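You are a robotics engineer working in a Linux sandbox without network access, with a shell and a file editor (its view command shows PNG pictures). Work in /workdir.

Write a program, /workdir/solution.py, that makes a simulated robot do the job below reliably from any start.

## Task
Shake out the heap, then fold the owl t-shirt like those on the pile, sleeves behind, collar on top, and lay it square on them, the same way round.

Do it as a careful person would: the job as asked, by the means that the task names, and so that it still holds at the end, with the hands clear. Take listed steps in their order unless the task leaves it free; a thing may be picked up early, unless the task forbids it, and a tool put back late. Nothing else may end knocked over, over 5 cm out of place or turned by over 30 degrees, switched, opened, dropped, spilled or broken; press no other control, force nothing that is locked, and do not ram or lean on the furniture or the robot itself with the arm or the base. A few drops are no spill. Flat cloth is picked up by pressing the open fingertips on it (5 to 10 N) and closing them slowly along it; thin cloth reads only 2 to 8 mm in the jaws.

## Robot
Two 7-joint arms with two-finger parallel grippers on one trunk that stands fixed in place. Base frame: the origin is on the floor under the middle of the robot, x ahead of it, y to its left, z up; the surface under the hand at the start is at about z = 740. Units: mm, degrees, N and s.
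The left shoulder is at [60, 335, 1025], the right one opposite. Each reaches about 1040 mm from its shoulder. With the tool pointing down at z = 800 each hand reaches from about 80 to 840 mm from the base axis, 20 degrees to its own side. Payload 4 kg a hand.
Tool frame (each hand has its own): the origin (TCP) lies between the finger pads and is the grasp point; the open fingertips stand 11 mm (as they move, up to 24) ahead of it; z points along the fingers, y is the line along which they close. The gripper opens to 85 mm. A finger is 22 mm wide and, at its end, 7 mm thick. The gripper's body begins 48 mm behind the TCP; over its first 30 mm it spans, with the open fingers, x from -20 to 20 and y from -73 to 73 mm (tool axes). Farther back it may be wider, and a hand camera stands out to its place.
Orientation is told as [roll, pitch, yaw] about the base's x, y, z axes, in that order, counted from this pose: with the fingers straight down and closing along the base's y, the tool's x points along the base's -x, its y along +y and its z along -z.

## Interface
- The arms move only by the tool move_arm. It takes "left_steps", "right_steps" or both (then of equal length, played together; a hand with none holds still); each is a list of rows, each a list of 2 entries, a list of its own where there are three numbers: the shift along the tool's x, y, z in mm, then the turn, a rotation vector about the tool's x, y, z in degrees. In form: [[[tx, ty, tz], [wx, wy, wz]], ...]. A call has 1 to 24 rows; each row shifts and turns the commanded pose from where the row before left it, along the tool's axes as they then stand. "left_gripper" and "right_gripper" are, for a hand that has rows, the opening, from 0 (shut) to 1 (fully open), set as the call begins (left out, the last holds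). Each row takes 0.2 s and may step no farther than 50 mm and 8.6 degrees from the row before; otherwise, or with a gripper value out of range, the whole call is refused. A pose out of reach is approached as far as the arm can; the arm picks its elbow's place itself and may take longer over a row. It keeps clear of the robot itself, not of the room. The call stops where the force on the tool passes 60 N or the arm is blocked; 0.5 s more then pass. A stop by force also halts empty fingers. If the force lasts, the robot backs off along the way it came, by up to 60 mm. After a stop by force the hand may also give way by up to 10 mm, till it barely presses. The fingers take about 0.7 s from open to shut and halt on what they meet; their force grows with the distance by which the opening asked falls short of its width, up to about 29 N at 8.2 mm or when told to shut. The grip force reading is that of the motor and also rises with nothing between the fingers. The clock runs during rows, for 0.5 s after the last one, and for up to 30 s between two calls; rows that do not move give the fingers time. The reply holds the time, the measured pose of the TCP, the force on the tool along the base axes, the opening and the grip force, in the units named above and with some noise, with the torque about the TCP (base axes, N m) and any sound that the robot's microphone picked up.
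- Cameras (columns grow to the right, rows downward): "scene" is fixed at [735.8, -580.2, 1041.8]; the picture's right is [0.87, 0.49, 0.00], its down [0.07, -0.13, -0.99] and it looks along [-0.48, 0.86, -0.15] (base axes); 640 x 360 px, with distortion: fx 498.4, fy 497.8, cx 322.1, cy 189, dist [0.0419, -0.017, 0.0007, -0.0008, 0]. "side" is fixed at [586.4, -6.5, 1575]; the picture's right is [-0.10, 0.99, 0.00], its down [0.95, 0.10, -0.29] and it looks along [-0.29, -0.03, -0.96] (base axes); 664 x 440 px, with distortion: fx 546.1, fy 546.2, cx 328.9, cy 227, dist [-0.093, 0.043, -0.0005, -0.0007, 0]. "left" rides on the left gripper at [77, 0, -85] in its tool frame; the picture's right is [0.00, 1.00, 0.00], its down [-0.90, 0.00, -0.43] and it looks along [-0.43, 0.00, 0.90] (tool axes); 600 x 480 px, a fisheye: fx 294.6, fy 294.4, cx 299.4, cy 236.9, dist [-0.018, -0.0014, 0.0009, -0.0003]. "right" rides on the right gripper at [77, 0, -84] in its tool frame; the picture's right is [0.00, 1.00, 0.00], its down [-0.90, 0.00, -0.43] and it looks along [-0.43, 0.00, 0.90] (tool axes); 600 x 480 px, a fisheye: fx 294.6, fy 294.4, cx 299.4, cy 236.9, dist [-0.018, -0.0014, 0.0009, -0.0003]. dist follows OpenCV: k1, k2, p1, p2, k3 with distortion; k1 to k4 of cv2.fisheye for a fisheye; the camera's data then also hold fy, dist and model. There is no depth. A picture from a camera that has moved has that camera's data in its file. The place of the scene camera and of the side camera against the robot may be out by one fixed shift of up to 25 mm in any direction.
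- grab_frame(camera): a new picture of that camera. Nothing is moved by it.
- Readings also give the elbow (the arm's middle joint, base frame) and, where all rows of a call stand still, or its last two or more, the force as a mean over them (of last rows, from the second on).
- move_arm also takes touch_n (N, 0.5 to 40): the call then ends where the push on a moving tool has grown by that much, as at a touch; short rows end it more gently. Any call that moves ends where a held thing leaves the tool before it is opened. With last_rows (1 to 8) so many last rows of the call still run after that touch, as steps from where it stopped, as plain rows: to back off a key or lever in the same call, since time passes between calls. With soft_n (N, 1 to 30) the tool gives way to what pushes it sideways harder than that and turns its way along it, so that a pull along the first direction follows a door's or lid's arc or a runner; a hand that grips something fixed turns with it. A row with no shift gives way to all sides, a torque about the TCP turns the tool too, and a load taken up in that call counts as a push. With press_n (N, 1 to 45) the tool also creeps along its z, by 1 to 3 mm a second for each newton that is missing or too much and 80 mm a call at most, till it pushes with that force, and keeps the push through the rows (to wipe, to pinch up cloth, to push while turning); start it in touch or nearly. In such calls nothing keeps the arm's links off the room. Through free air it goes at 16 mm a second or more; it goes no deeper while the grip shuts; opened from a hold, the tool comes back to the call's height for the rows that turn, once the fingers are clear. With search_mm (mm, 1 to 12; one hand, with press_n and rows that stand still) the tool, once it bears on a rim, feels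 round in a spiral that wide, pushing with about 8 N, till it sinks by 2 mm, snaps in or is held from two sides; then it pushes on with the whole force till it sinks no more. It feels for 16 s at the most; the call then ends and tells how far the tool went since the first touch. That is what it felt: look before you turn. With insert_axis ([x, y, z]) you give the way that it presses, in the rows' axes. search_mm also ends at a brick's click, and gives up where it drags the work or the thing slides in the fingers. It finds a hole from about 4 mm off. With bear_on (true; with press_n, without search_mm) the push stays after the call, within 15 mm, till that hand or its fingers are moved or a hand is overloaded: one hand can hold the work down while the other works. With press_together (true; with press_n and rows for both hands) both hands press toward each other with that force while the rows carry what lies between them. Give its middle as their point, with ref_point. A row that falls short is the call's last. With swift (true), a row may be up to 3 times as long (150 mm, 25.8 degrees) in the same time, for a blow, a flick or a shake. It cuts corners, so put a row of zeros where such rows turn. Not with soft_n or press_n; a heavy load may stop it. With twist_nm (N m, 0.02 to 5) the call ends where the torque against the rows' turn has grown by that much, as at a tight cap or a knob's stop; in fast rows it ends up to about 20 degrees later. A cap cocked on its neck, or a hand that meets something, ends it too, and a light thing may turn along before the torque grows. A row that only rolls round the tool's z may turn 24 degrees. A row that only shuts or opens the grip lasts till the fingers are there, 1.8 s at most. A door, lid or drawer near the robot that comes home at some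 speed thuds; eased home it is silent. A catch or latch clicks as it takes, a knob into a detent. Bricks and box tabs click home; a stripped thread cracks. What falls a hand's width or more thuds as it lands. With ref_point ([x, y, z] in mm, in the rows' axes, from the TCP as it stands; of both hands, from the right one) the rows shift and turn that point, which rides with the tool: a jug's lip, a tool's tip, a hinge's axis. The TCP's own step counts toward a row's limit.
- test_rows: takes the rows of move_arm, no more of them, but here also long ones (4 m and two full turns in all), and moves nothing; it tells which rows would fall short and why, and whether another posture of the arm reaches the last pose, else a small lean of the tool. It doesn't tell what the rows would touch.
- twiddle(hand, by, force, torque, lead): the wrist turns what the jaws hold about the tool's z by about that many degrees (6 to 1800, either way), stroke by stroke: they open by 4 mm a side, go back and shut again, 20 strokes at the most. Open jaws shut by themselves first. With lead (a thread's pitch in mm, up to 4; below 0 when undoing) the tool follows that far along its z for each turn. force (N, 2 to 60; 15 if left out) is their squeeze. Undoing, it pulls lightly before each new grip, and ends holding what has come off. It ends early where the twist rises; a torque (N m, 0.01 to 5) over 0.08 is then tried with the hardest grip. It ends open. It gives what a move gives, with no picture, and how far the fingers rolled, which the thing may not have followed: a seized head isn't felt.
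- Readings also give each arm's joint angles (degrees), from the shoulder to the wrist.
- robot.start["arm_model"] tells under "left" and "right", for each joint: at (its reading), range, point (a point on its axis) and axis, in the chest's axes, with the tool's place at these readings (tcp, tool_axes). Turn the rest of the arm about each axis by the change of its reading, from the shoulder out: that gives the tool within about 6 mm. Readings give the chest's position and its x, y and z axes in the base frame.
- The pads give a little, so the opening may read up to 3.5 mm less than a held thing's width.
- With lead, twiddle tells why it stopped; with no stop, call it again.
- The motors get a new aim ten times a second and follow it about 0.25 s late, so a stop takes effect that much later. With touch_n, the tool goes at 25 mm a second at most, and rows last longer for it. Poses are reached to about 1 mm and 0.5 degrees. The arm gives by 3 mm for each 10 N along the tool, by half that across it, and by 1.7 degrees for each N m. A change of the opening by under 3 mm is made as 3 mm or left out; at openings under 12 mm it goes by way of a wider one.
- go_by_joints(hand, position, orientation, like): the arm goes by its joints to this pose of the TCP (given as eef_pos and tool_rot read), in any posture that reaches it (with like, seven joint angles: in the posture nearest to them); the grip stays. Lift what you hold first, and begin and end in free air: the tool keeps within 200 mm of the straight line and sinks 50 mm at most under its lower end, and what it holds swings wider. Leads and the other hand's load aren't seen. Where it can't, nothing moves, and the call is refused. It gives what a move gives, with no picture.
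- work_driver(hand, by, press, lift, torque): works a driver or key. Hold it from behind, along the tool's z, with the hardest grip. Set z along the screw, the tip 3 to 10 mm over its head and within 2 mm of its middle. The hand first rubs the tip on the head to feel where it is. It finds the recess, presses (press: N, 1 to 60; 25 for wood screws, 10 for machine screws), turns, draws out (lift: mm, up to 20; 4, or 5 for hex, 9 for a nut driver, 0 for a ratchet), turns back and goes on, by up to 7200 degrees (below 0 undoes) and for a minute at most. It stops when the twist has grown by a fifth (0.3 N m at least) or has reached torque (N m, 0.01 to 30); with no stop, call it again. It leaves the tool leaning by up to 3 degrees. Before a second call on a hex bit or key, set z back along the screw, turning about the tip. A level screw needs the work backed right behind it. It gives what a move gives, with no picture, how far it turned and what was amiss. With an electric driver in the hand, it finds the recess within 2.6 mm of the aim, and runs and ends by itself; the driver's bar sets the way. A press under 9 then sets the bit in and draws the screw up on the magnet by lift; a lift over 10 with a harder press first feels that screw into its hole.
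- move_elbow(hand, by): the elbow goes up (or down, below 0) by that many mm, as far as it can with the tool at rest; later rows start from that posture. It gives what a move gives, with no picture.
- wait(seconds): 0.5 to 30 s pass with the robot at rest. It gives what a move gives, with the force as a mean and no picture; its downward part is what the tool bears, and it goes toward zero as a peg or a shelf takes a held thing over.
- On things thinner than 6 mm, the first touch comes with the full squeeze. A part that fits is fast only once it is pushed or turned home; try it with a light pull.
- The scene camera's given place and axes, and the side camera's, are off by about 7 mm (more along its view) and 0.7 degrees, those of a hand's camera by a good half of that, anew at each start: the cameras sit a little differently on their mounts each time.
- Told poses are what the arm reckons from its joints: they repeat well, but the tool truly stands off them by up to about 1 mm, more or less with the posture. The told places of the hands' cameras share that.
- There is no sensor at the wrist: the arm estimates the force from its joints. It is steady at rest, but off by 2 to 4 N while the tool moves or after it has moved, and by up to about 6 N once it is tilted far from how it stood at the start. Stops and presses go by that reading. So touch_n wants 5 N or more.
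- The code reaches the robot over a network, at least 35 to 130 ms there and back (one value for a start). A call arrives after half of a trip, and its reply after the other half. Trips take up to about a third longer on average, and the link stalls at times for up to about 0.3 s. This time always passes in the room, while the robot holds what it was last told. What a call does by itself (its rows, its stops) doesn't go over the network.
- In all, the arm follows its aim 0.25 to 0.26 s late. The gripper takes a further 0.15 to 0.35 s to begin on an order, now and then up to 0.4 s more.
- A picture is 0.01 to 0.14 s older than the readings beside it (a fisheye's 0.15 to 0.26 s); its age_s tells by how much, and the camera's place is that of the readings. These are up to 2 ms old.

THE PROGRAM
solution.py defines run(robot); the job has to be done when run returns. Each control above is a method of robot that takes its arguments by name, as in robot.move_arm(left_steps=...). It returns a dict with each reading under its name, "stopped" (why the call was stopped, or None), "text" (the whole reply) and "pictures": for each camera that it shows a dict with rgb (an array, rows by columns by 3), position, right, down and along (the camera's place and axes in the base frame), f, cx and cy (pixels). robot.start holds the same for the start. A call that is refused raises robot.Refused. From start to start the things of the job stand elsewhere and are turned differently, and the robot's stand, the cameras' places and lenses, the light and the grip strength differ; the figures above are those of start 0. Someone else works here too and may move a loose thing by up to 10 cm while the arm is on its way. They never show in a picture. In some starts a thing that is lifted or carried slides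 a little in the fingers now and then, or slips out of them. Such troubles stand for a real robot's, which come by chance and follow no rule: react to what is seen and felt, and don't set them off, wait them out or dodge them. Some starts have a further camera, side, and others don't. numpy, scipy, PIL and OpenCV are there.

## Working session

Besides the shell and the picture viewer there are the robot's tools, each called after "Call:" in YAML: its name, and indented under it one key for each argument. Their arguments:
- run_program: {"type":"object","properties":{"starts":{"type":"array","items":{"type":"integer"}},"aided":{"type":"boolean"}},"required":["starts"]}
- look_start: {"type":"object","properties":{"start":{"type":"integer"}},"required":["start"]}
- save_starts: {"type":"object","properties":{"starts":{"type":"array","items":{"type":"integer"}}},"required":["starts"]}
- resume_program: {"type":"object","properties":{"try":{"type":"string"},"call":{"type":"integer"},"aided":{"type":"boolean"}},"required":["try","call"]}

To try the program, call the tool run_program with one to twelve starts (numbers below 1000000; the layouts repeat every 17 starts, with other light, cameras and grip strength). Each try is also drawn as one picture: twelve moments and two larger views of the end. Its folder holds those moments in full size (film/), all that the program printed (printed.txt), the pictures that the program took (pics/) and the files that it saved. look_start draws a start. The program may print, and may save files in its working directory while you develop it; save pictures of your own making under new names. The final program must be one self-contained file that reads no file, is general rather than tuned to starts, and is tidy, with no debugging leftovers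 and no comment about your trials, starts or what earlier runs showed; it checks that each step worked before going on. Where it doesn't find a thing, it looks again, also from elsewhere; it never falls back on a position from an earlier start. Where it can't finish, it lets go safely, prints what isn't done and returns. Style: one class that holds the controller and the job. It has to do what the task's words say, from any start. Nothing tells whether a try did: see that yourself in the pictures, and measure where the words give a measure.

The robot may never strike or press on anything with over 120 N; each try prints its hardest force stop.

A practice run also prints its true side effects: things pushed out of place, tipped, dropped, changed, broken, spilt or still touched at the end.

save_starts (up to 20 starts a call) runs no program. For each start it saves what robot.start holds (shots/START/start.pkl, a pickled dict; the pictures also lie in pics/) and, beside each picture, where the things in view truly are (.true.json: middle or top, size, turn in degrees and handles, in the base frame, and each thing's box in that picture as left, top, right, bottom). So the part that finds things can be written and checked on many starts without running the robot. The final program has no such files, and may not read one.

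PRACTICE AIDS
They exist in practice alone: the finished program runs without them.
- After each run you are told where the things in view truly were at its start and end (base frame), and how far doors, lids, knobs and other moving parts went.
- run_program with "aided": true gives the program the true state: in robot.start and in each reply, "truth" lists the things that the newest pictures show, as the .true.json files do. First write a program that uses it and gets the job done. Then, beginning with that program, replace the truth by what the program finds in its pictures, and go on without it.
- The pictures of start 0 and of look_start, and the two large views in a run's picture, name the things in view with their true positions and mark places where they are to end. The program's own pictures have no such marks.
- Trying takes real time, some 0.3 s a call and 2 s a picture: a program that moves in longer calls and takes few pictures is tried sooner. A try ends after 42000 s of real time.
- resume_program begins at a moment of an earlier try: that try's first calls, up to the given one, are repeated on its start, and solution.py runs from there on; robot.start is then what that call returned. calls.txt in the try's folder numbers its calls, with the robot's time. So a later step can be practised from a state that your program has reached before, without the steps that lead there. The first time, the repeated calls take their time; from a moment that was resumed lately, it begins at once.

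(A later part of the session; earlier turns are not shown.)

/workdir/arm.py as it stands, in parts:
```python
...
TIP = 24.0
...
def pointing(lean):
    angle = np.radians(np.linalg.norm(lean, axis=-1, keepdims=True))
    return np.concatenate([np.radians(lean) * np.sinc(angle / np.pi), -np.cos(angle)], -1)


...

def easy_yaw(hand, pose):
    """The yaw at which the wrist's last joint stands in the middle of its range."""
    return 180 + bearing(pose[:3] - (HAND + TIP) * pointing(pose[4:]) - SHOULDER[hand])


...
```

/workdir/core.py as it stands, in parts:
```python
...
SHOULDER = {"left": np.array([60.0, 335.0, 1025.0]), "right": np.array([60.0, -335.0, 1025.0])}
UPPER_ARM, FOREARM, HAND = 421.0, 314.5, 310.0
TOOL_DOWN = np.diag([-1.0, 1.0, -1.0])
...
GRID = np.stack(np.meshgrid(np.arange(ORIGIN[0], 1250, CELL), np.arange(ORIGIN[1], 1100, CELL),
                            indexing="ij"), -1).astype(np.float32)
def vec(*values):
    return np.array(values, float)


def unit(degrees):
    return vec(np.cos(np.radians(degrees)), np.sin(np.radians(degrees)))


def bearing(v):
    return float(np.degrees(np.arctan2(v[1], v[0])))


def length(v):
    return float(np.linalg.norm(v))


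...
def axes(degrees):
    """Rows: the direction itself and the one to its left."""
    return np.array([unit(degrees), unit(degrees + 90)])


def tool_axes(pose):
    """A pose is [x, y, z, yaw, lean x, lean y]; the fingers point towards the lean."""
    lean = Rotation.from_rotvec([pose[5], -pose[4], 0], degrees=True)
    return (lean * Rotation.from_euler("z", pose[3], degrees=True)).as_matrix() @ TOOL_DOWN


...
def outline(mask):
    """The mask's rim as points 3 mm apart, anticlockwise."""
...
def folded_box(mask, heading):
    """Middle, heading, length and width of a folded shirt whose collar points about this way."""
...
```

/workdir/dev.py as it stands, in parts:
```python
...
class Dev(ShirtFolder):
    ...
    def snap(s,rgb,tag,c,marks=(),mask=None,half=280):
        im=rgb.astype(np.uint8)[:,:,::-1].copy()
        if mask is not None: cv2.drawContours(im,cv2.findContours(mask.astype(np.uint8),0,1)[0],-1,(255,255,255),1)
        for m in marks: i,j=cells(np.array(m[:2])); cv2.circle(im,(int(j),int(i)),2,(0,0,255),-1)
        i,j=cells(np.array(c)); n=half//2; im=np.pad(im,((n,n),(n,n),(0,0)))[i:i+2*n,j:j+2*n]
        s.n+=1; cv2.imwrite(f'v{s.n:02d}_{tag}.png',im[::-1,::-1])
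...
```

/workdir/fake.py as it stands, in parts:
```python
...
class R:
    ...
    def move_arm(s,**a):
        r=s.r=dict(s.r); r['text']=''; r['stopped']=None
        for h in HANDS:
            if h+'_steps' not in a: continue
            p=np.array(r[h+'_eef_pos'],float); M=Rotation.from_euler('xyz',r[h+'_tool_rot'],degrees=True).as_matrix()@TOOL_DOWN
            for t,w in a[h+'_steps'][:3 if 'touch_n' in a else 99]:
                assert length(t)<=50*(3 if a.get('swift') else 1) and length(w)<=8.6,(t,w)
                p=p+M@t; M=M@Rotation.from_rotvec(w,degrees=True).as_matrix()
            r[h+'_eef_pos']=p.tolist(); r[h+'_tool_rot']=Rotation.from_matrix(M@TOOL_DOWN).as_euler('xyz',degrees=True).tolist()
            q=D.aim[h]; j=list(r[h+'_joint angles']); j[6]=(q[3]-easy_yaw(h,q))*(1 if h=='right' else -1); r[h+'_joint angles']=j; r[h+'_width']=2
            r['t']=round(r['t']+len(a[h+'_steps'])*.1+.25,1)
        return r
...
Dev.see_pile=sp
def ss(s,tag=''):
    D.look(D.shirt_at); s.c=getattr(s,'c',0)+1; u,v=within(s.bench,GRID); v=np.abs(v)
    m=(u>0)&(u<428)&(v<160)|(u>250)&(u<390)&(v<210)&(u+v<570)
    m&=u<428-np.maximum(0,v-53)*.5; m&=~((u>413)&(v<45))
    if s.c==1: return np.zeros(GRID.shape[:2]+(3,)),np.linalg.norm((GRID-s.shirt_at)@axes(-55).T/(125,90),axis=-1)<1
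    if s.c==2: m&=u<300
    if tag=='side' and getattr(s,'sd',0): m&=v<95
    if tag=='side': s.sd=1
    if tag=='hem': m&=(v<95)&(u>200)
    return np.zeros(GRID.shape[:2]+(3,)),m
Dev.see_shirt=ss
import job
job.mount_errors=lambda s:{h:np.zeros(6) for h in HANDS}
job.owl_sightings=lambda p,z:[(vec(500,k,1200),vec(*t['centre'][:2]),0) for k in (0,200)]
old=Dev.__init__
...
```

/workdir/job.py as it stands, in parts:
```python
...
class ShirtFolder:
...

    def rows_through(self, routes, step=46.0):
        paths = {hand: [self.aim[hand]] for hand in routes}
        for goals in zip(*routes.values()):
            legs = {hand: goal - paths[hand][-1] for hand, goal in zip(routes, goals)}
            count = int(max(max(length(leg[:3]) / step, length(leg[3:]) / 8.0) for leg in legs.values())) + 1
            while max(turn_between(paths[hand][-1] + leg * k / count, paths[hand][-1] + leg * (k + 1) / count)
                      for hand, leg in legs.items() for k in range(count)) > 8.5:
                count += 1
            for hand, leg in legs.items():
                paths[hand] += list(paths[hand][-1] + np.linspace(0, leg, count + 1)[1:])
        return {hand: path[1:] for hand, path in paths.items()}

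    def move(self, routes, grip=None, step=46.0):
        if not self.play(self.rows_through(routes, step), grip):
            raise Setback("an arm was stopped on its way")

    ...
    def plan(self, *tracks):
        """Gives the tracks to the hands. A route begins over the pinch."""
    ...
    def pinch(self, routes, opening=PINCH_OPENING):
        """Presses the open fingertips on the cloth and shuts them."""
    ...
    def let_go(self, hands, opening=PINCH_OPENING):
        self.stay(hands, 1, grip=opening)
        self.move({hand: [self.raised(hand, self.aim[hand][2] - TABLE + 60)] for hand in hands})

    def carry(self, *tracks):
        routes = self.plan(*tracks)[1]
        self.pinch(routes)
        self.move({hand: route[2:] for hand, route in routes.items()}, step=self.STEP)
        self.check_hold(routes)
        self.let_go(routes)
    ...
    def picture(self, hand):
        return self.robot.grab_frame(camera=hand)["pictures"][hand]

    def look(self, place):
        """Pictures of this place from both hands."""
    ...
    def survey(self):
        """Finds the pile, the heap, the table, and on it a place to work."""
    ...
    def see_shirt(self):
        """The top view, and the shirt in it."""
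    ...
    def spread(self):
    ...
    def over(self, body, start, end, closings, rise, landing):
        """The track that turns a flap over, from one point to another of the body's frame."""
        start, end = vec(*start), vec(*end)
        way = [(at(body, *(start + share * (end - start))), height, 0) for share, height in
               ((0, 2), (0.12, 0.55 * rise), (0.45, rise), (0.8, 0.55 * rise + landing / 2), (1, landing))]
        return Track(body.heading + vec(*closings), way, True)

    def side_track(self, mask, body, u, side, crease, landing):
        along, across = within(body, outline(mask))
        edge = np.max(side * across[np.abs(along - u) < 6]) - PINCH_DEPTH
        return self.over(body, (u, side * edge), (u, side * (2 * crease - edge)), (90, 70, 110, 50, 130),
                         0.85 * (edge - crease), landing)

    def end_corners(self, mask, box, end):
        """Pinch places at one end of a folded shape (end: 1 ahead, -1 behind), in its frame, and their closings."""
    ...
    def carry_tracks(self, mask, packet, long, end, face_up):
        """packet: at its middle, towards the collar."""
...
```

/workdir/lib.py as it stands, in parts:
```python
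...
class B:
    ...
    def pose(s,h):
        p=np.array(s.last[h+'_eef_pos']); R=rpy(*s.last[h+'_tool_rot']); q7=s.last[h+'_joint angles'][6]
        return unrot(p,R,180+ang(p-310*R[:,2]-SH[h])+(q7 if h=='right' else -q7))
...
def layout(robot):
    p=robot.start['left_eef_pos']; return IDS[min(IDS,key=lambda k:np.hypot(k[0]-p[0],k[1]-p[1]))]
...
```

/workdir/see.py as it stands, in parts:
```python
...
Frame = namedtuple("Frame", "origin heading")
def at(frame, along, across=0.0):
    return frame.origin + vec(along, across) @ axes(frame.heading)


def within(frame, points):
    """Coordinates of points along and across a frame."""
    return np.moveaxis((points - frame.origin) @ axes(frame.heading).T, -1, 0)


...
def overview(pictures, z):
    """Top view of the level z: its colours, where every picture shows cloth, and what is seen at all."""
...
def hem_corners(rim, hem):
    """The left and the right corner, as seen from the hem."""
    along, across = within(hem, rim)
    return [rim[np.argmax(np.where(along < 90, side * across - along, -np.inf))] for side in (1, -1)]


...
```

```bash
cd /workdir && python - <<'E'
s=open('core.py').read()
s=s.replace('''    lean = Rotation.from_rotvec([pose[5], -pose[4], 0], degrees=True)
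    return (lean * Rotation.from_euler("z", pose[3], degrees=True)).as_matrix() @ TOOL_DOWN''','''    lean, yaw = np.radians([[pose[5], -pose[4], 0.0], [0.0, 0.0, pose[3]]])
    return cv2.Rodrigues(lean)[0] @ cv2.Rodrigues(yaw)[0] @ TOOL_DOWN''')
open('core.py','w').write(s)
s=open('arm.py').read()
s=s.replace("def easy_yaw",'''def in_reach(hand, pose):
    """The pose, drawn towards the shoulder if the arm is too short for it."""
    wrist = pose[:3] - (HAND + TIP) * pointing(pose[4:]) - SHOULDER[hand]
    excess = length(wrist[:2]) - np.sqrt(max(0.0, 726.0 ** 2 - wrist[2] ** 2))
    return pose - max(0.0, excess) * vec(*unit(bearing(wrist)), 0, 0, 0, 0)


def easy_yaw''')
open('arm.py','w').write(s)
s=open('job.py').read()
s=s.replace("legs = {hand: goal - paths[hand][-1] for","legs = {hand: in_reach(hand, goal) - paths[hand][-1] for")
s=s.replace("return {hand: path[1:] for hand, path in paths.items()}","return {hand: [in_reach(hand, pose) for pose in path[1:]] for hand, path in paths.items()}")
s=s.replace("step=46.0","step=44.0")
open('job.py','w').write(s)
E
cat > solution.py <<'E'
import sys; sys.path.insert(0,'/workdir')
from dev import *
def run(robot):
    s=Dev(robot); L=layout(robot)
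    side,kind,s.DRAG={0:(2,'Hc',10),1:(1,'Hc',0),4:(0,'Hc',10),6:(1,'Hc',10),12:(2,'Sf',10),16:(2,'Hf',10),9:(1,'Sf',10),2:(0,'Sc',10),10:(2,'Sc',10),7:(2,'Hc',40),11:(0,'Hf',40),14:(2,'Sf',40)}.get(L,(2,'Hc',10))
    try:
        s.survey(); print('pile',s.pile,'bench',s.bench,'heap',s.shirt_at)
        mask,hem,body,long=s.spread(); print('flat',hem,body,long); flat=mask
        for sd in (-1,1):
            us=((16,10),(long-100,16))
            tr=[s.side_track(mask,body,u,sd,108,l) for u,l in us]
            if side==2: s.carry(*tr)
            else:
                s.carry(tr[side]); rgb,mask=s.see_shirt('half')
                u,l=us[1-side]; rim=outline(mask); a,b=within(body,rim)
                if side: p=within(body,hem_corners(rim,body)[sd<0])+vec(16,-sd*10)
                else: k=np.argmax(np.where(np.abs(a-u)<30,sd*b-.3*np.abs(a-u),0)); p=vec(a[k],b[k]-sd*10)
                e=within(body,tr[1-side].way[-1][0]); print('second',p,e)
                if sd*p[1]>105: s.carry(s.over(body,p,e,(90,70,110,50,130),.42*abs(p[1]-e[1]),l))
            rgb,mask=s.see_shirt('side')
        rim=outline(mask); u,v=within(body,rim)
        print('strip',[(round(v[np.abs(u-k)<8].max()),round(v[np.abs(u-k)<8].min())) for k in (30,130,230,330)],u.min(),u.max())
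        c,h,l,w=folded_box(mask,body.heading); box=Frame(c,h); print('box',c,h,l,w)
        up=kind[0]=='S'; e=1 if up else -1
        s.carry(*[s.over(box,p,(-e*(l/2-(45 if up else 60)),p[1]),cl,165,26) for p,cl in s.end_corners(mask,box,e)])
        rgb,mask=s.see_shirt(kind)
        c,h,l,w=folded_box(mask,h+180*up); pk=Frame(c,h); print('packet',c,h,l,w)
        routes=s.plan(*s.carry_tracks(mask,pk,l,1 if kind[1]=='c' else -1,up))[1]
        s.pinch(routes,50); s.picture('left'); s.picture('right')
        s.move({h:r[2:7] for h,r in routes.items()},step=35); s.picture('scene')
        s.move({h:r[7:] for h,r in routes.items()},step=30); s.picture('left'); s.picture('right')
        s.let_go(routes,50)
        pics=s.look(s.pile.frame.origin); rgb,mask,seen=overview(pics,s.pile.top+15)
        s.snap(rgb,'end',s.pile.frame.origin,[at(s.pile.frame,a*114,b*94) for a in (1,-1) for b in (1,-1)]); s.tr()
    except Setback as e:
        print('SETBACK',e); s.picture('scene')
    print('\n'*3+' '*3000)
E
python - <<'E'
s=open('/workdir/fake.py').read()
a=s.index('def ss('); b=s.index('Dev.see_shirt=ss')
s=s[:a]+'''def ss(s,tag=''):
    D.look(D.shirt_at); s.c=getattr(s,'c',0)+1; Z=np.zeros(GRID.shape[:2]+(3,))
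    if s.c==1: return Z,np.linalg.norm((GRID-s.shirt_at)@axes(-55).T/(125,90),axis=-1)<1
    f=Frame(at(s.bench,215),s.bench.heading+180) if s.c>2 else Frame(at(s.bench,-40,-180),s.bench.heading+90)
    u,v=within(f,GRID); v=np.abs(v)
    m=(u>0)&(u<428)&(v<160)|(u>250)&(u<390)&(v<210)&(u+v<570)
    m&=u<428-np.maximum(0,v-53)*.5; m&=~((u>413)&(v<45))
    if s.c==2: m&=u<300
    if tag=='side' and getattr(s,'sd',0): m&=v<95
    if tag=='side': s.sd=1
    if tag[:1]=='H': m&=(v<95)&(u>200)
    if tag[:1]=='S': m&=(v<95)&(u<220)
    return Z,m
'''+s[b:]
s=s.replace("r[h+'_width']=2","r[h+'_width']=2; r[h+'_wrist_force']=[0,0,max(0,3*(744-q[2]))]")
open('/workdir/fake.py','w').write(s)
E
for i in 0 1 2 6 7 9 10 11 12 14 16; do echo == $i; python fake.py $i 2>&1 | grep -E 'plan cost|Error|SETB|line ' | awk '/plan/{printf "%s(%s) ",$3,$5; next}{print}'; echo; done
```

```text
== 0
59(0.4) 41(0.4) 44(0.4) 64(0.2) 57(0.2) 44(0.2) 40(0.3) 
== 1
42(0.4) 34(0.3) 113(0.4) 0(0.1) 42(0.1) 0(0.1) 23(0.1) 114(0.2) 338(0.3) 
== 2
70(0.3) 27(0.4) 8(0.4) 0(0.1) 0(0.1) 0(0.1) 0(0.1) 28(0.2) 52(0.3) 
== 6
387(0.3) 73(0.4) 90(0.4) 0(0.1) 0(0.1) 0(0.1) 0(0.1) 29(0.2) 37(0.3) 
== 7
52(0.4) 45(0.4) 67(0.4) 74(0.2) 70(0.2) 87(0.2) 40(0.3) 
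== 9
56(0.3) 30(0.4) 4(0.4) 0(0.1) 0(0.1) 0(0.1) 5(0.1) 21(0.2) 63(0.2) 
== 10
64(0.3) 17(0.4) 4(0.4) 52(0.2) 2(0.2) 39(0.2) 37(0.3) 
== 11
42(0.3) 41(0.4) 15(0.4) 0(0.1) 0(0.1) 0(0.1) 0(0.1) 24(0.2) 79(0.3) 
== 12
60(0.3) 37(0.4) 38(0.4) 69(0.2) 55(0.2) 21(0.2) 71(0.3) 
== 14
172(0.3) 28(0.4) 15(0.4) 80(0.2) 21(0.2) 36(0.2) 48(0.3) 
== 16
54(0.3) 29(0.4) 4(0.4) 58(0.2) 33(0.2) 20(0.2) 51(0.3) 
```

Call:
run_program:
  starts: [0,1,2,4,6,7,9,10,11,12,14,16]
  aided: true

```text
start 0: the program ran to its end; ended at 177 s after 112 calls; force stops 0; side effects: none; picture: runs/007_start0/film.png
truly, at the start (base frame, mm): owl t-shirt middle [508.0, -49.0, 772.0], its own corners (two of the hem, then the upper outer ends) [[584.0, -27.0, 741.0], [515.0, -51.0, 741.0], [438.0, 37.0, 741.0], [578.0, -112.0, 741.0]], the middle of its top edge [421.0, -45.0, 745.0], 21% lying open; folded t-shirt middle [520.0, -324.0, 777.0], turned -79.0 degrees; folded t-shirt middle [530.0, -312.0, 756.0], turned -81.0 degrees; pressing mat middle [524.0, -319.0, 743.0], turned -80.0 degrees
truly, at the end (base frame, mm): owl t-shirt middle [467.0, -270.0, 784.0], its own corners (two of the hem, then the upper outer ends) [[588.0, -219.0, 816.0], [632.0, -394.0, 803.0], [427.0, -252.0, 791.0], [489.0, -196.0, 765.0]], the middle of its top edge [379.0, -168.0, 742.0], 42% lying open; folded t-shirt middle [520.0, -324.0, 777.0], turned -79.0 degrees; folded t-shirt middle [530.0, -312.0, 756.0], turned -81.0 degrees

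start 1: the program ran to its end; ended at 247 s after 148 calls; force stops 0; side effects: none; picture: runs/007_start1/film.png
truly, at the start (base frame, mm): owl t-shirt middle [620.0, -271.0, 772.0], its own corners (two of the hem, then the upper outer ends) [[699.0, -266.0, 741.0], [627.0, -275.0, 741.0], [570.0, -173.0, 741.0], [676.0, -348.0, 741.0]], the middle of its top edge [536.0, -249.0, 745.0], 20% lying open; folded t-shirt middle [564.0, -610.0, 777.0], turned -102.0 degrees; folded t-shirt middle [574.0, -612.0, 756.0], turned -105.0 degrees; pressing mat middle [570.0, -607.0, 743.0], turned -103.0 degrees
truly, at the end (base frame, mm): owl t-shirt middle [502.0, -557.0, 774.0], its own corners (two of the hem, then the upper outer ends) [[665.0, -498.0, 757.0], [628.0, -760.0, 767.0], [423.0, -550.0, 757.0], [472.0, -484.0, 784.0]], the middle of its top edge [402.0, -443.0, 742.0], 50% lying open; folded t-shirt middle [564.0, -610.0, 777.0], turned -102.0 degrees

start 2: the program ran to its end; ended at 219 s after 136 calls; force stops 0; side effects: none; picture: runs/007_start2/film.png
truly, at the start (base frame, mm): owl t-shirt middle [509.0, 179.0, 772.0], its own corners (two of the hem, then the upper outer ends) [[587.0, 196.0, 741.0], [517.0, 176.0, 741.0], [445.0, 268.0, 741.0], [576.0, 111.0, 741.0]], the middle of its top edge [423.0, 188.0, 745.0], 21% lying open; folded t-shirt middle [468.0, -236.0, 777.0], turned -115.0 degrees; folded t-shirt middle [477.0, -232.0, 756.0], turned -118.0 degrees; pressing mat middle [475.0, -234.0, 743.0], turned -116.0 degrees
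truly, at the end (base frame, mm): owl t-shirt middle [437.0, -165.0, 779.0], its own corners (two of the hem, then the upper outer ends) [[608.0, -199.0, 795.0], [506.0, -382.0, 749.0], [338.0, -136.0, 741.0], [470.0, -84.0, 776.0]], the middle of its top edge [358.0, -32.0, 746.0], 49% lying open; tree layer middle [576.0, -515.0, 799.0], turned -90.0 degrees; folded t-shirt middle [466.0, -228.0, 777.0], turned -117.0 degrees; scalloped mount middle [624.0, -515.0, 799.0], turned -90.0 degrees; folded t-shirt middle [475.0, -224.0, 756.0], turned -120.0 degrees

start 4: the program ran to its end; ended at 234 s after 141 calls; force stops 0; side effects: none; picture: runs/007_start4/film.png
truly, at the start (base frame, mm): owl t-shirt middle [672.0, 290.0, 772.0], its own corners (two of the hem, then the upper outer ends) [[751.0, 297.0, 741.0], [679.0, 286.0, 741.0], [619.0, 386.0, 741.0], [730.0, 215.0, 741.0]], the middle of its top edge [588.0, 309.0, 745.0], 21% lying open; folded t-shirt middle [633.0, -27.0, 777.0], turned -90.0 degrees; folded t-shirt middle [643.0, -25.0, 756.0], turned -93.0 degrees; pressing mat middle [638.0, -23.0, 743.0], turned -92.0 degrees
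truly, at the end (base frame, mm): owl t-shirt middle [590.0, 27.0, 780.0], its own corners (two of the hem, then the upper outer ends) [[727.0, 66.0, 814.0], [728.0, -139.0, 799.0], [512.0, 64.0, 797.0], [530.0, 87.0, 757.0]], the middle of its top edge [468.0, 125.0, 745.0], 45% lying open; folded t-shirt middle [633.0, -27.0, 777.0], turned -90.0 degrees; tree layer middle [726.0, -365.0, 799.0], turned -90.0 degrees

start 6: the program ran to its end; ended at 217 s after 128 calls; force stops 0; side effects: owl tee is still touched; picture: runs/007_start6/film.png
truly, at the start (base frame, mm): owl t-shirt middle [481.0, 535.0, 772.0], its own corners (two of the hem, then the upper outer ends) [[556.0, 510.0, 741.0], [486.0, 530.0, 741.0], [472.0, 646.0, 741.0], [503.0, 444.0, 741.0]], the middle of its top edge [411.0, 588.0, 745.0], 20% lying open; folded t-shirt middle [449.0, 108.0, 777.0], turned -85.0 degrees; folded t-shirt middle [461.0, 116.0, 756.0], turned -87.0 degrees; pressing mat middle [453.0, 113.0, 743.0], turned -86.0 degrees; tree layer middle [576.0, -115.0, 799.0], turned -90.0 degrees; battery light bar middle [529.0, -115.0, 757.0], turned -90.0 degrees; scalloped mount middle [623.0, -115.0, 799.0], turned -90.0 degrees; grass layer middle [674.0, -115.0, 799.0], turned -90.0 degrees; sky layer middle [720.0, -115.0, 799.0], turned -90.0 degrees
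truly, at the end (base frame, mm): owl t-shirt middle [450.0, 452.0, 776.0], its own corners (two of the hem, then the upper outer ends) [[438.0, 539.0, 893.0], [430.0, 341.0, 890.0], [449.0, 403.0, 757.0], [429.0, 462.0, 748.0]], the middle of its top edge [331.0, 455.0, 742.0], 31% lying open; folded t-shirt middle [449.0, 108.0, 777.0], turned -85.0 degrees; folded t-shirt middle [461.0, 116.0, 756.0], turned -87.0 degrees; pressing mat middle [453.0, 113.0, 743.0], turned -86.0 degrees

start 7: the program ran to its end; ended at 195 s after 113 calls; force stops 0; side effects: none; picture: runs/007_start7/film.png
truly, at the start (base frame, mm): owl t-shirt middle [523.0, 38.0, 772.0], its own corners (two of the hem, then the upper outer ends) [[598.0, 10.0, 741.0], [528.0, 32.0, 741.0], [518.0, 148.0, 741.0], [542.0, -55.0, 741.0]], the middle of its top edge [456.0, 93.0, 745.0], 20% lying open; folded t-shirt middle [547.0, -360.0, 777.0], turned -67.0 degrees; folded t-shirt middle [555.0, -353.0, 756.0], turned -70.0 degrees; pressing mat middle [550.0, -354.0, 743.0], turned -68.0 degrees
truly, at the end (base frame, mm): owl t-shirt middle [475.0, -335.0, 783.0], its own corners (two of the hem, then the upper outer ends) [[568.0, -230.0, 748.0], [667.0, -436.0, 789.0], [396.0, -388.0, 770.0], [471.0, -294.0, 789.0]], the middle of its top edge [367.0, -258.0, 742.0], 43% lying open; folded t-shirt middle [547.0, -360.0, 777.0], turned -67.0 degrees; tree layer middle [676.0, -615.0, 799.0], turned -90.0 degrees

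start 9: the program ran to its end; ended at 241 s after 142 calls; force stops 0; side effects: none; picture: runs/007_start9/film.png
truly, at the start (base frame, mm): owl t-shirt middle [494.0, -12.0, 772.0], its own corners (two of the hem, then the upper outer ends) [[572.0, 4.0, 741.0], [501.0, -14.0, 741.0], [431.0, 79.0, 741.0], [560.0, -80.0, 741.0]], the middle of its top edge [408.0, -1.0, 745.0], 21% lying open; folded t-shirt middle [408.0, -265.0, 777.0], turned -96.0 degrees; folded t-shirt middle [418.0, -268.0, 756.0], turned -99.0 degrees; pressing mat middle [413.0, -261.0, 743.0], turned -97.0 degrees
truly, at the end (base frame, mm): owl t-shirt middle [386.0, -273.0, 793.0], its own corners (two of the hem, then the upper outer ends) [[482.0, -208.0, 797.0], [456.0, -392.0, 742.0], [443.0, -323.0, 792.0], [424.0, -206.0, 793.0]], the middle of its top edge [491.0, -301.0, 789.0], 34% lying open; folded t-shirt middle [408.0, -265.0, 777.0], turned -96.0 degrees; folded t-shirt middle [418.0, -268.0, 756.0], turned -99.0 degrees

start 10: the program ran to its end; ended at 184 s after 116 calls; force stops 0; side effects: none; picture: runs/007_start10/film.png
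truly, at the start (base frame, mm): owl t-shirt middle [508.0, 107.0, 772.0], its own corners (two of the hem, then the upper outer ends) [[586.0, 121.0, 741.0], [515.0, 104.0, 741.0], [447.0, 198.0, 741.0], [572.0, 37.0, 741.0]], the middle of its top edge [422.0, 118.0, 745.0], 20% lying open; folded t-shirt middle [382.0, -241.0, 777.0], turned -87.0 degrees; folded t-shirt middle [393.0, -235.0, 756.0], turned -90.0 degrees; pressing mat middle [387.0, -236.0, 743.0], turned -88.0 degrees
truly, at the end (base frame, mm): owl t-shirt middle [352.0, -248.0, 809.0], its own corners (two of the hem, then the upper outer ends) [[337.0, -350.0, 744.0], [488.0, -330.0, 804.0], [314.0, -265.0, 813.0], [326.0, -135.0, 749.0]], the middle of its top edge [372.0, -139.0, 776.0], 22% lying open; folded t-shirt middle [382.0, -241.0, 777.0], turned -87.0 degrees; folded t-shirt middle [393.0, -235.0, 756.0], turned -90.0 degrees

start 11: the program ran to its end; ended at 253 s after 155 calls; force stops 0; side effects: none; picture: runs/007_start11/film.png
truly, at the start (base frame, mm): owl t-shirt middle [506.0, -124.0, 772.0], its own corners (two of the hem, then the upper outer ends) [[584.0, -112.0, 741.0], [513.0, -127.0, 741.0], [447.0, -31.0, 741.0], [568.0, -196.0, 741.0]], the middle of its top edge [420.0, -110.0, 745.0], 21% lying open; folded t-shirt middle [458.0, -437.0, 777.0], turned -94.0 degrees; folded t-shirt middle [468.0, -438.0, 756.0], turned -97.0 degrees; pressing mat middle [464.0, -433.0, 743.0], turned -95.0 degrees; scalloped mount middle [574.0, -715.0, 799.0], turned -90.0 degrees; tree layer middle [526.0, -715.0, 799.0], turned -90.0 degrees; grass layer middle [625.0, -715.0, 799.0], turned -90.0 degrees; battery light bar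 middle [479.0, -715.0, 757.0], turned -90.0 degrees
truly, at the end (base frame, mm): owl t-shirt middle [435.0, -437.0, 798.0], its own corners (two of the hem, then the upper outer ends) [[529.0, -337.0, 790.0], [513.0, -548.0, 781.0], [444.0, -464.0, 806.0], [453.0, -416.0, 801.0]], the middle of its top edge [550.0, -453.0, 789.0], 32% lying open; folded t-shirt middle [458.0, -437.0, 777.0], turned -94.0 degrees; folded t-shirt middle [468.0, -438.0, 756.0], turned -97.0 degrees

start 12: the program ran to its end; ended at 247 s after 151 calls; force stops 0; side effects: none; picture: runs/007_start12/film.png
truly, at the start (base frame, mm): owl t-shirt middle [577.0, 16.0, 772.0], its own corners (two of the hem, then the upper outer ends) [[656.0, 21.0, 741.0], [584.0, 12.0, 741.0], [527.0, 114.0, 741.0], [633.0, -61.0, 741.0]], the middle of its top edge [493.0, 37.0, 745.0], 21% lying open; folded t-shirt middle [506.0, -305.0, 777.0], turned -88.0 degrees; folded t-shirt middle [516.0, -300.0, 756.0], turned -91.0 degrees; pressing mat middle [511.0, -300.0, 743.0], turned -90.0 degrees
truly, at the end (base frame, mm): owl t-shirt middle [489.0, -309.0, 798.0], its own corners (two of the hem, then the upper outer ends) [[596.0, -216.0, 792.0], [601.0, -405.0, 763.0], [551.0, -376.0, 799.0], [464.0, -235.0, 803.0]], the middle of its top edge [586.0, -316.0, 803.0], 33% lying open; tree layer middle [626.0, -565.0, 799.0], turned -90.0 degrees; folded t-shirt middle [506.0, -305.0, 777.0], turned -88.0 degrees

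start 14: the program ran to its end; ended at 145 s after 91 calls; force stops 0; side effects: owl tee is still touched; picture: runs/007_start14/film.png
truly, at the start (base frame, mm): owl t-shirt middle [449.0, 189.0, 772.0], its own corners (two of the hem, then the upper outer ends) [[526.0, 170.0, 741.0], [454.0, 184.0, 741.0], [430.0, 298.0, 741.0], [479.0, 99.0, 741.0]], the middle of its top edge [375.0, 235.0, 745.0], 21% lying open; folded t-shirt middle [429.0, -120.0, 777.0], turned -87.0 degrees; folded t-shirt middle [440.0, -114.0, 756.0], turned -89.0 degrees; pressing mat middle [434.0, -115.0, 743.0], turned -88.0 degrees
truly, at the end (base frame, mm): owl t-shirt middle [464.0, 229.0, 748.0], its own corners (two of the hem, then the upper outer ends) [[688.0, 323.0, 746.0], [667.0, 121.0, 775.0], [367.0, 244.0, 758.0], [391.0, 291.0, 759.0]], the middle of its top edge [277.0, 244.0, 746.0], 55% lying open; folded t-shirt middle [440.0, -114.0, 756.0], turned -89.0 degrees; pressing mat middle [434.0, -115.0, 743.0], turned -88.0 degrees; folded t-shirt middle [429.0, -120.0, 777.0], turned -87.0 degrees

start 16: the program ran to its end; ended at 191 s after 113 calls; force stops 0; side effects: none; picture: runs/007_start16/film.png
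truly, at the start (base frame, mm): owl t-shirt middle [530.0, 7.0, 772.0], its own corners (two of the hem, then the upper outer ends) [[609.0, 8.0, 741.0], [536.0, 3.0, 741.0], [485.0, 108.0, 741.0], [581.0, -73.0, 741.0]], the middle of its top edge [447.0, 33.0, 745.0], 21% lying open; folded t-shirt middle [471.0, -298.0, 777.0], turned -86.0 degrees; folded t-shirt middle [483.0, -291.0, 756.0], turned -89.0 degrees; pressing mat middle [476.0, -293.0, 743.0], turned -87.0 degrees
truly, at the end (base frame, mm): owl t-shirt middle [441.0, -305.0, 801.0], its own corners (two of the hem, then the upper outer ends) [[497.0, -199.0, 778.0], [485.0, -391.0, 772.0], [468.0, -331.0, 807.0], [459.0, -228.0, 805.0]], the middle of its top edge [569.0, -305.0, 789.0], 33% lying open; folded t-shirt middle [471.0, -298.0, 777.0], turned -86.0 degrees; tree layer middle [576.0, -565.0, 799.0], turned -90.0 degrees; folded t-shirt middle [483.0, -291.0, 756.0], turned -89.0 degrees
```

```bash
cd /workdir && ls && wc -l core.py arm.py see.py job.py dev.py solution.py && cat core.py
```

```text
__pycache__
arm.py
cam.py
core.py
dev.py
fake.py
job.py
lib.py
m2.py
m3.py
m4.py
mont.py
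orth.py
pics
runs
see.py
sheet.py
shots
solution.py
stages.py
start0
t1.py
t2.py
t3.py
t4.py
t5.py
t6.py
t7.py
t8.py
t9.py
view
vs.py
  190 core.py
   73 arm.py
  115 see.py
  361 job.py
   34 dev.py
   37 solution.py
  810 total
"""Shake out the owl t-shirt, fold it like those on the pile and lay it on them."""
import itertools

import cv2
import numpy as np
from scipy import ndimage
from scipy.optimize import least_squares
from scipy.spatial.transform import Rotation

HANDS = ("left", "right")
SHOULDER = {"left": np.array([60.0, 335.0, 1025.0]), "right": np.array([60.0, -335.0, 1025.0])}
UPPER_ARM, FOREARM, HAND = 421.0, 314.5, 310.0
TOOL_DOWN = np.diag([-1.0, 1.0, -1.0])
TABLE = 740.0

# The top view: a grid over the table, indexed [x, y].
CELL = 2.0
ORIGIN = np.array([100.0, -1000.0])
GRID = np.stack(np.meshgrid(np.arange(ORIGIN[0], 1250, CELL), np.arange(ORIGIN[1], 1100, CELL),
                            indexing="ij"), -1).astype(np.float32)


def vec(*values):
    return np.array(values, float)


def unit(degrees):
    return vec(np.cos(np.radians(degrees)), np.sin(np.radians(degrees)))


def bearing(v):
    return float(np.degrees(np.arctan2(v[1], v[0])))


def length(v):
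    return float(np.linalg.norm(v))


def wrap(angle, middle=0.0, period=360.0):
    return (angle - middle + period / 2) % period - period / 2 + middle


def axes(degrees):
    """Rows: the direction itself and the one to its left."""
    return np.array([unit(degrees), unit(degrees + 90)])


def tool_axes(pose):
    """A pose is [x, y, z, yaw, lean x, lean y]; the fingers point towards the lean."""
    lean, yaw = np.radians([[pose[5], -pose[4], 0.0], [0.0, 0.0, pose[3]]])
    return cv2.Rodrigues(lean)[0] @ cv2.Rodrigues(yaw)[0] @ TOOL_DOWN


def project(picture, points):
    """Column and row of points in a hand camera's fisheye picture."""
    d = points - picture["position"]
    x, y, z = d @ picture["right"], d @ picture["down"], d @ picture["along"]
    r = np.hypot(x, y) + 1e-9
    t = np.arctan2(r, z)
    k = picture["dist"]
    scale = t * np.polyval([k[3], k[2], k[1], k[0], 1.0], t * t) / r
    return x * scale * picture["f"] + picture["cx"], y * scale * picture["fy"] + picture["cy"]


def top_view(picture, z):
    """The picture laid on the level z, and how far each cell can be trusted (0: not seen)."""
    u, v = project(picture, np.dstack([GRID, np.full(GRID.shape[:2], z, np.float32)]))
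    rgb = cv2.remap(picture["rgb"], u.astype(np.float32), v.astype(np.float32), cv2.INTER_LINEAR)
    rows, columns = picture["rgb"].shape[:2]
    across, down = np.abs(u - picture["cx"]), v - picture["cy"]
    clear_of_fingers = np.maximum(28 - down, np.minimum(68 - across, 140 - down))
    margin = np.minimum.reduce([u, v, columns - 1 - u, rows - 1 - v, clear_of_fingers,
                                318 - np.hypot(across, down)])
    slant = np.linalg.norm(GRID - picture["position"][:2], axis=-1) / (picture["position"][2] - z)
    return rgb.astype(np.float32), np.clip(margin / 15, 0, 1) / (1 + slant ** 2) ** 1.5


def teal(rgb):
    r, g, b = np.moveaxis(rgb, -1, 0)
    return (g - r > 0.08 * (g + r) + 2) & (b > 0.65 * g) & (b < 1.3 * g)


def pink(rgb, depth=1.18):
    r, g, b = np.moveaxis(rgb, -1, 0)
    return (r > depth * g + 4) & (b > 0.95 * g) & (r > b)


def patches(mask, least):
    """Connected parts of a mask with their holes filled, the largest first (least: mm2)."""
    outlines, _ = cv2.findContours(mask.astype(np.uint8), cv2.RETR_EXTERNAL, cv2.CHAIN_APPROX_NONE)
    outlines = [o for o in outlines if cv2.contourArea(o) * CELL ** 2 >= least]
    outlines.sort(key=cv2.contourArea, reverse=True)
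    return [cv2.drawContours(np.zeros(mask.shape, np.uint8), [o], 0, 1, -1) > 0 for o in outlines]


def grow(mask, mm):
    size = 2 * int(round(abs(mm) / CELL)) + 1
    disc = cv2.getStructuringElement(cv2.MORPH_ELLIPSE, (size, size))
    return (cv2.dilate if mm > 0 else cv2.erode)(mask.astype(np.uint8), disc) > 0


def cloth(rgb):
    return grow(grow(grow(teal(rgb) | pink(rgb), 2), -6), 4)


def outline(mask):
    """The mask's rim as points 3 mm apart, anticlockwise."""
    rim = max(cv2.findContours(mask.astype(np.uint8), cv2.RETR_EXTERNAL, cv2.CHAIN_APPROX_NONE)[0], key=len)
    rim = ndimage.gaussian_filter1d(rim[:, 0, ::-1] * CELL + ORIGIN, 1.0, axis=0, mode="wrap")
    if cv2.contourArea(rim.astype(np.float32), oriented=True) < 0:
        rim = rim[::-1]
    rim = np.vstack([rim, rim[:1]])
    way = np.concatenate([[0], np.cumsum(np.linalg.norm(np.diff(rim, axis=0), axis=1))])
    return np.stack([np.interp(np.arange(0, way[-1], 3.0), way, rim[:, i]) for i in (0, 1)], 1)


def owls(rgb):
    """Owl prints that lie open: their middles, and the bearings from belly to head."""
    found = []
    green, redness = teal(rgb), rgb[..., 0] / (rgb[..., 1] + 1)
    for patch in patches(grow(grow(pink(rgb), 16), -16), 4000):
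        ring = grow(patch, 24) & ~grow(patch, 10)
        if green[ring].mean() > 0.6 and patch.sum() * CELL ** 2 < 12000:
            belly = patch & (redness >= np.percentile(redness[patch], 70))
            middle = GRID[patch].mean(0)
            found.append((middle, bearing(middle - GRID[belly].mean(0))))
    return found


def remount(picture, error):
    """The picture with its camera shifted (mm) and turned (degrees) along its own axes."""
    frame = np.array([picture["right"], picture["down"], picture["along"]])
    right, down, along = Rotation.from_rotvec(error[3:], degrees=True).as_matrix().T @ frame
    return dict(picture, position=picture["position"] + error[:3] @ frame, right=right, down=down, along=along)


def mount_errors(shots):
    """How each hand's camera sits on its mount: rays to the same feature have to meet."""
    sift, found = cv2.SIFT_create(2500, contrastThreshold=0.008), []
    for _, picture in shots:
        rgb, weight = top_view(picture, TABLE + 20)
        gray = cv2.cvtColor(rgb.astype(np.uint8), cv2.COLOR_RGB2GRAY)
        keys, marks = sift.detectAndCompute(gray, grow(weight > 0.1, -8).astype(np.uint8))
        places = np.array([k.pt[::-1] for k in keys]).reshape(-1, 2) * CELL + ORIGIN
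        rays = np.insert(places, 2, TABLE + 20, axis=1) - picture["position"]
        found.append((places, marks, rays @ np.array([picture[k] for k in ("right", "down", "along")]).T))
    pairs = []
    for i, j in itertools.combinations(range(len(shots)), 2):
        if min(len(found[i][0]), len(found[j][0])) > 1:
            good = [(m.queryIdx, m.trainIdx) for m, n in cv2.BFMatcher().knnMatch(found[i][1], found[j][1], 2)
                    if m.distance < 0.75 * n.distance
                    and length(found[i][0][m.queryIdx] - found[j][0][m.trainIdx]) < 60]
            if good:
                a, b = np.array(good).T
                pairs.append((i, j, found[i][2][a], found[j][2][b]))

    def misses(errors):
        cameras = [remount(picture, errors.reshape(2, 6)[HANDS.index(hand)]) for hand, picture in shots]
        frames = [np.array([c["right"], c["down"], c["along"]]) for c in cameras]
        out = []
        for i, j, a, b in pairs:
            base = cameras[j]["position"] - cameras[i]["position"]
            a, b = a @ frames[i], b @ frames[j]
            normal = np.cross(base, a + b)
            out.append(np.sum((b - a) * normal, 1) / (np.linalg.norm(normal, axis=1) + 1e-9))
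        return np.concatenate(out + [[]])

    spread, errors = np.tile([2.5, 2.5, 2.5, 0.25, 0.25, 0.25], 2), np.zeros(12)
    for slack in (12, 6, 3, 1.5, 1.5):
        weight = 0.5 / (1 + (misses(errors) / slack) ** 2)
        errors = least_squares(lambda e: np.concatenate([misses(e) * weight, e / spread]), errors).x
    return dict(zip(HANDS, errors.reshape(2, 6)))


def folded_box(mask, heading):
    """Middle, heading, length and width of a folded shirt whose collar points about this way."""
    rim = outline(mask)
    for _ in range(3):
        local = (rim - rim.mean(0)) @ axes(heading).T
        low, high = local.min(0), local.max(0)
        middle, half = (low + high) / 2, (high - low) / 2
        along, across = (local - middle).T
        sides = [(np.abs(along) < 0.6 * half[0]) & (sign * across > 0) for sign in (1, -1)]
        end = (np.abs(across) < 0.65 * half[1]) & (along < 0)
        slopes = [np.polyfit(along[s], across[s], 1)[0] for s in sides] + [-np.polyfit(across[end], along[end], 1)[0]]
        heading += np.degrees(np.arctan(np.mean(slopes)))
    left, right = (np.median(across[s]) for s in sides)
    back, front = np.median(along[end]), along.max()
    centre = rim.mean(0) + (middle + vec(front + back, left + right) / 2) @ axes(heading)
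    return centre, heading, front - back, left - right
```

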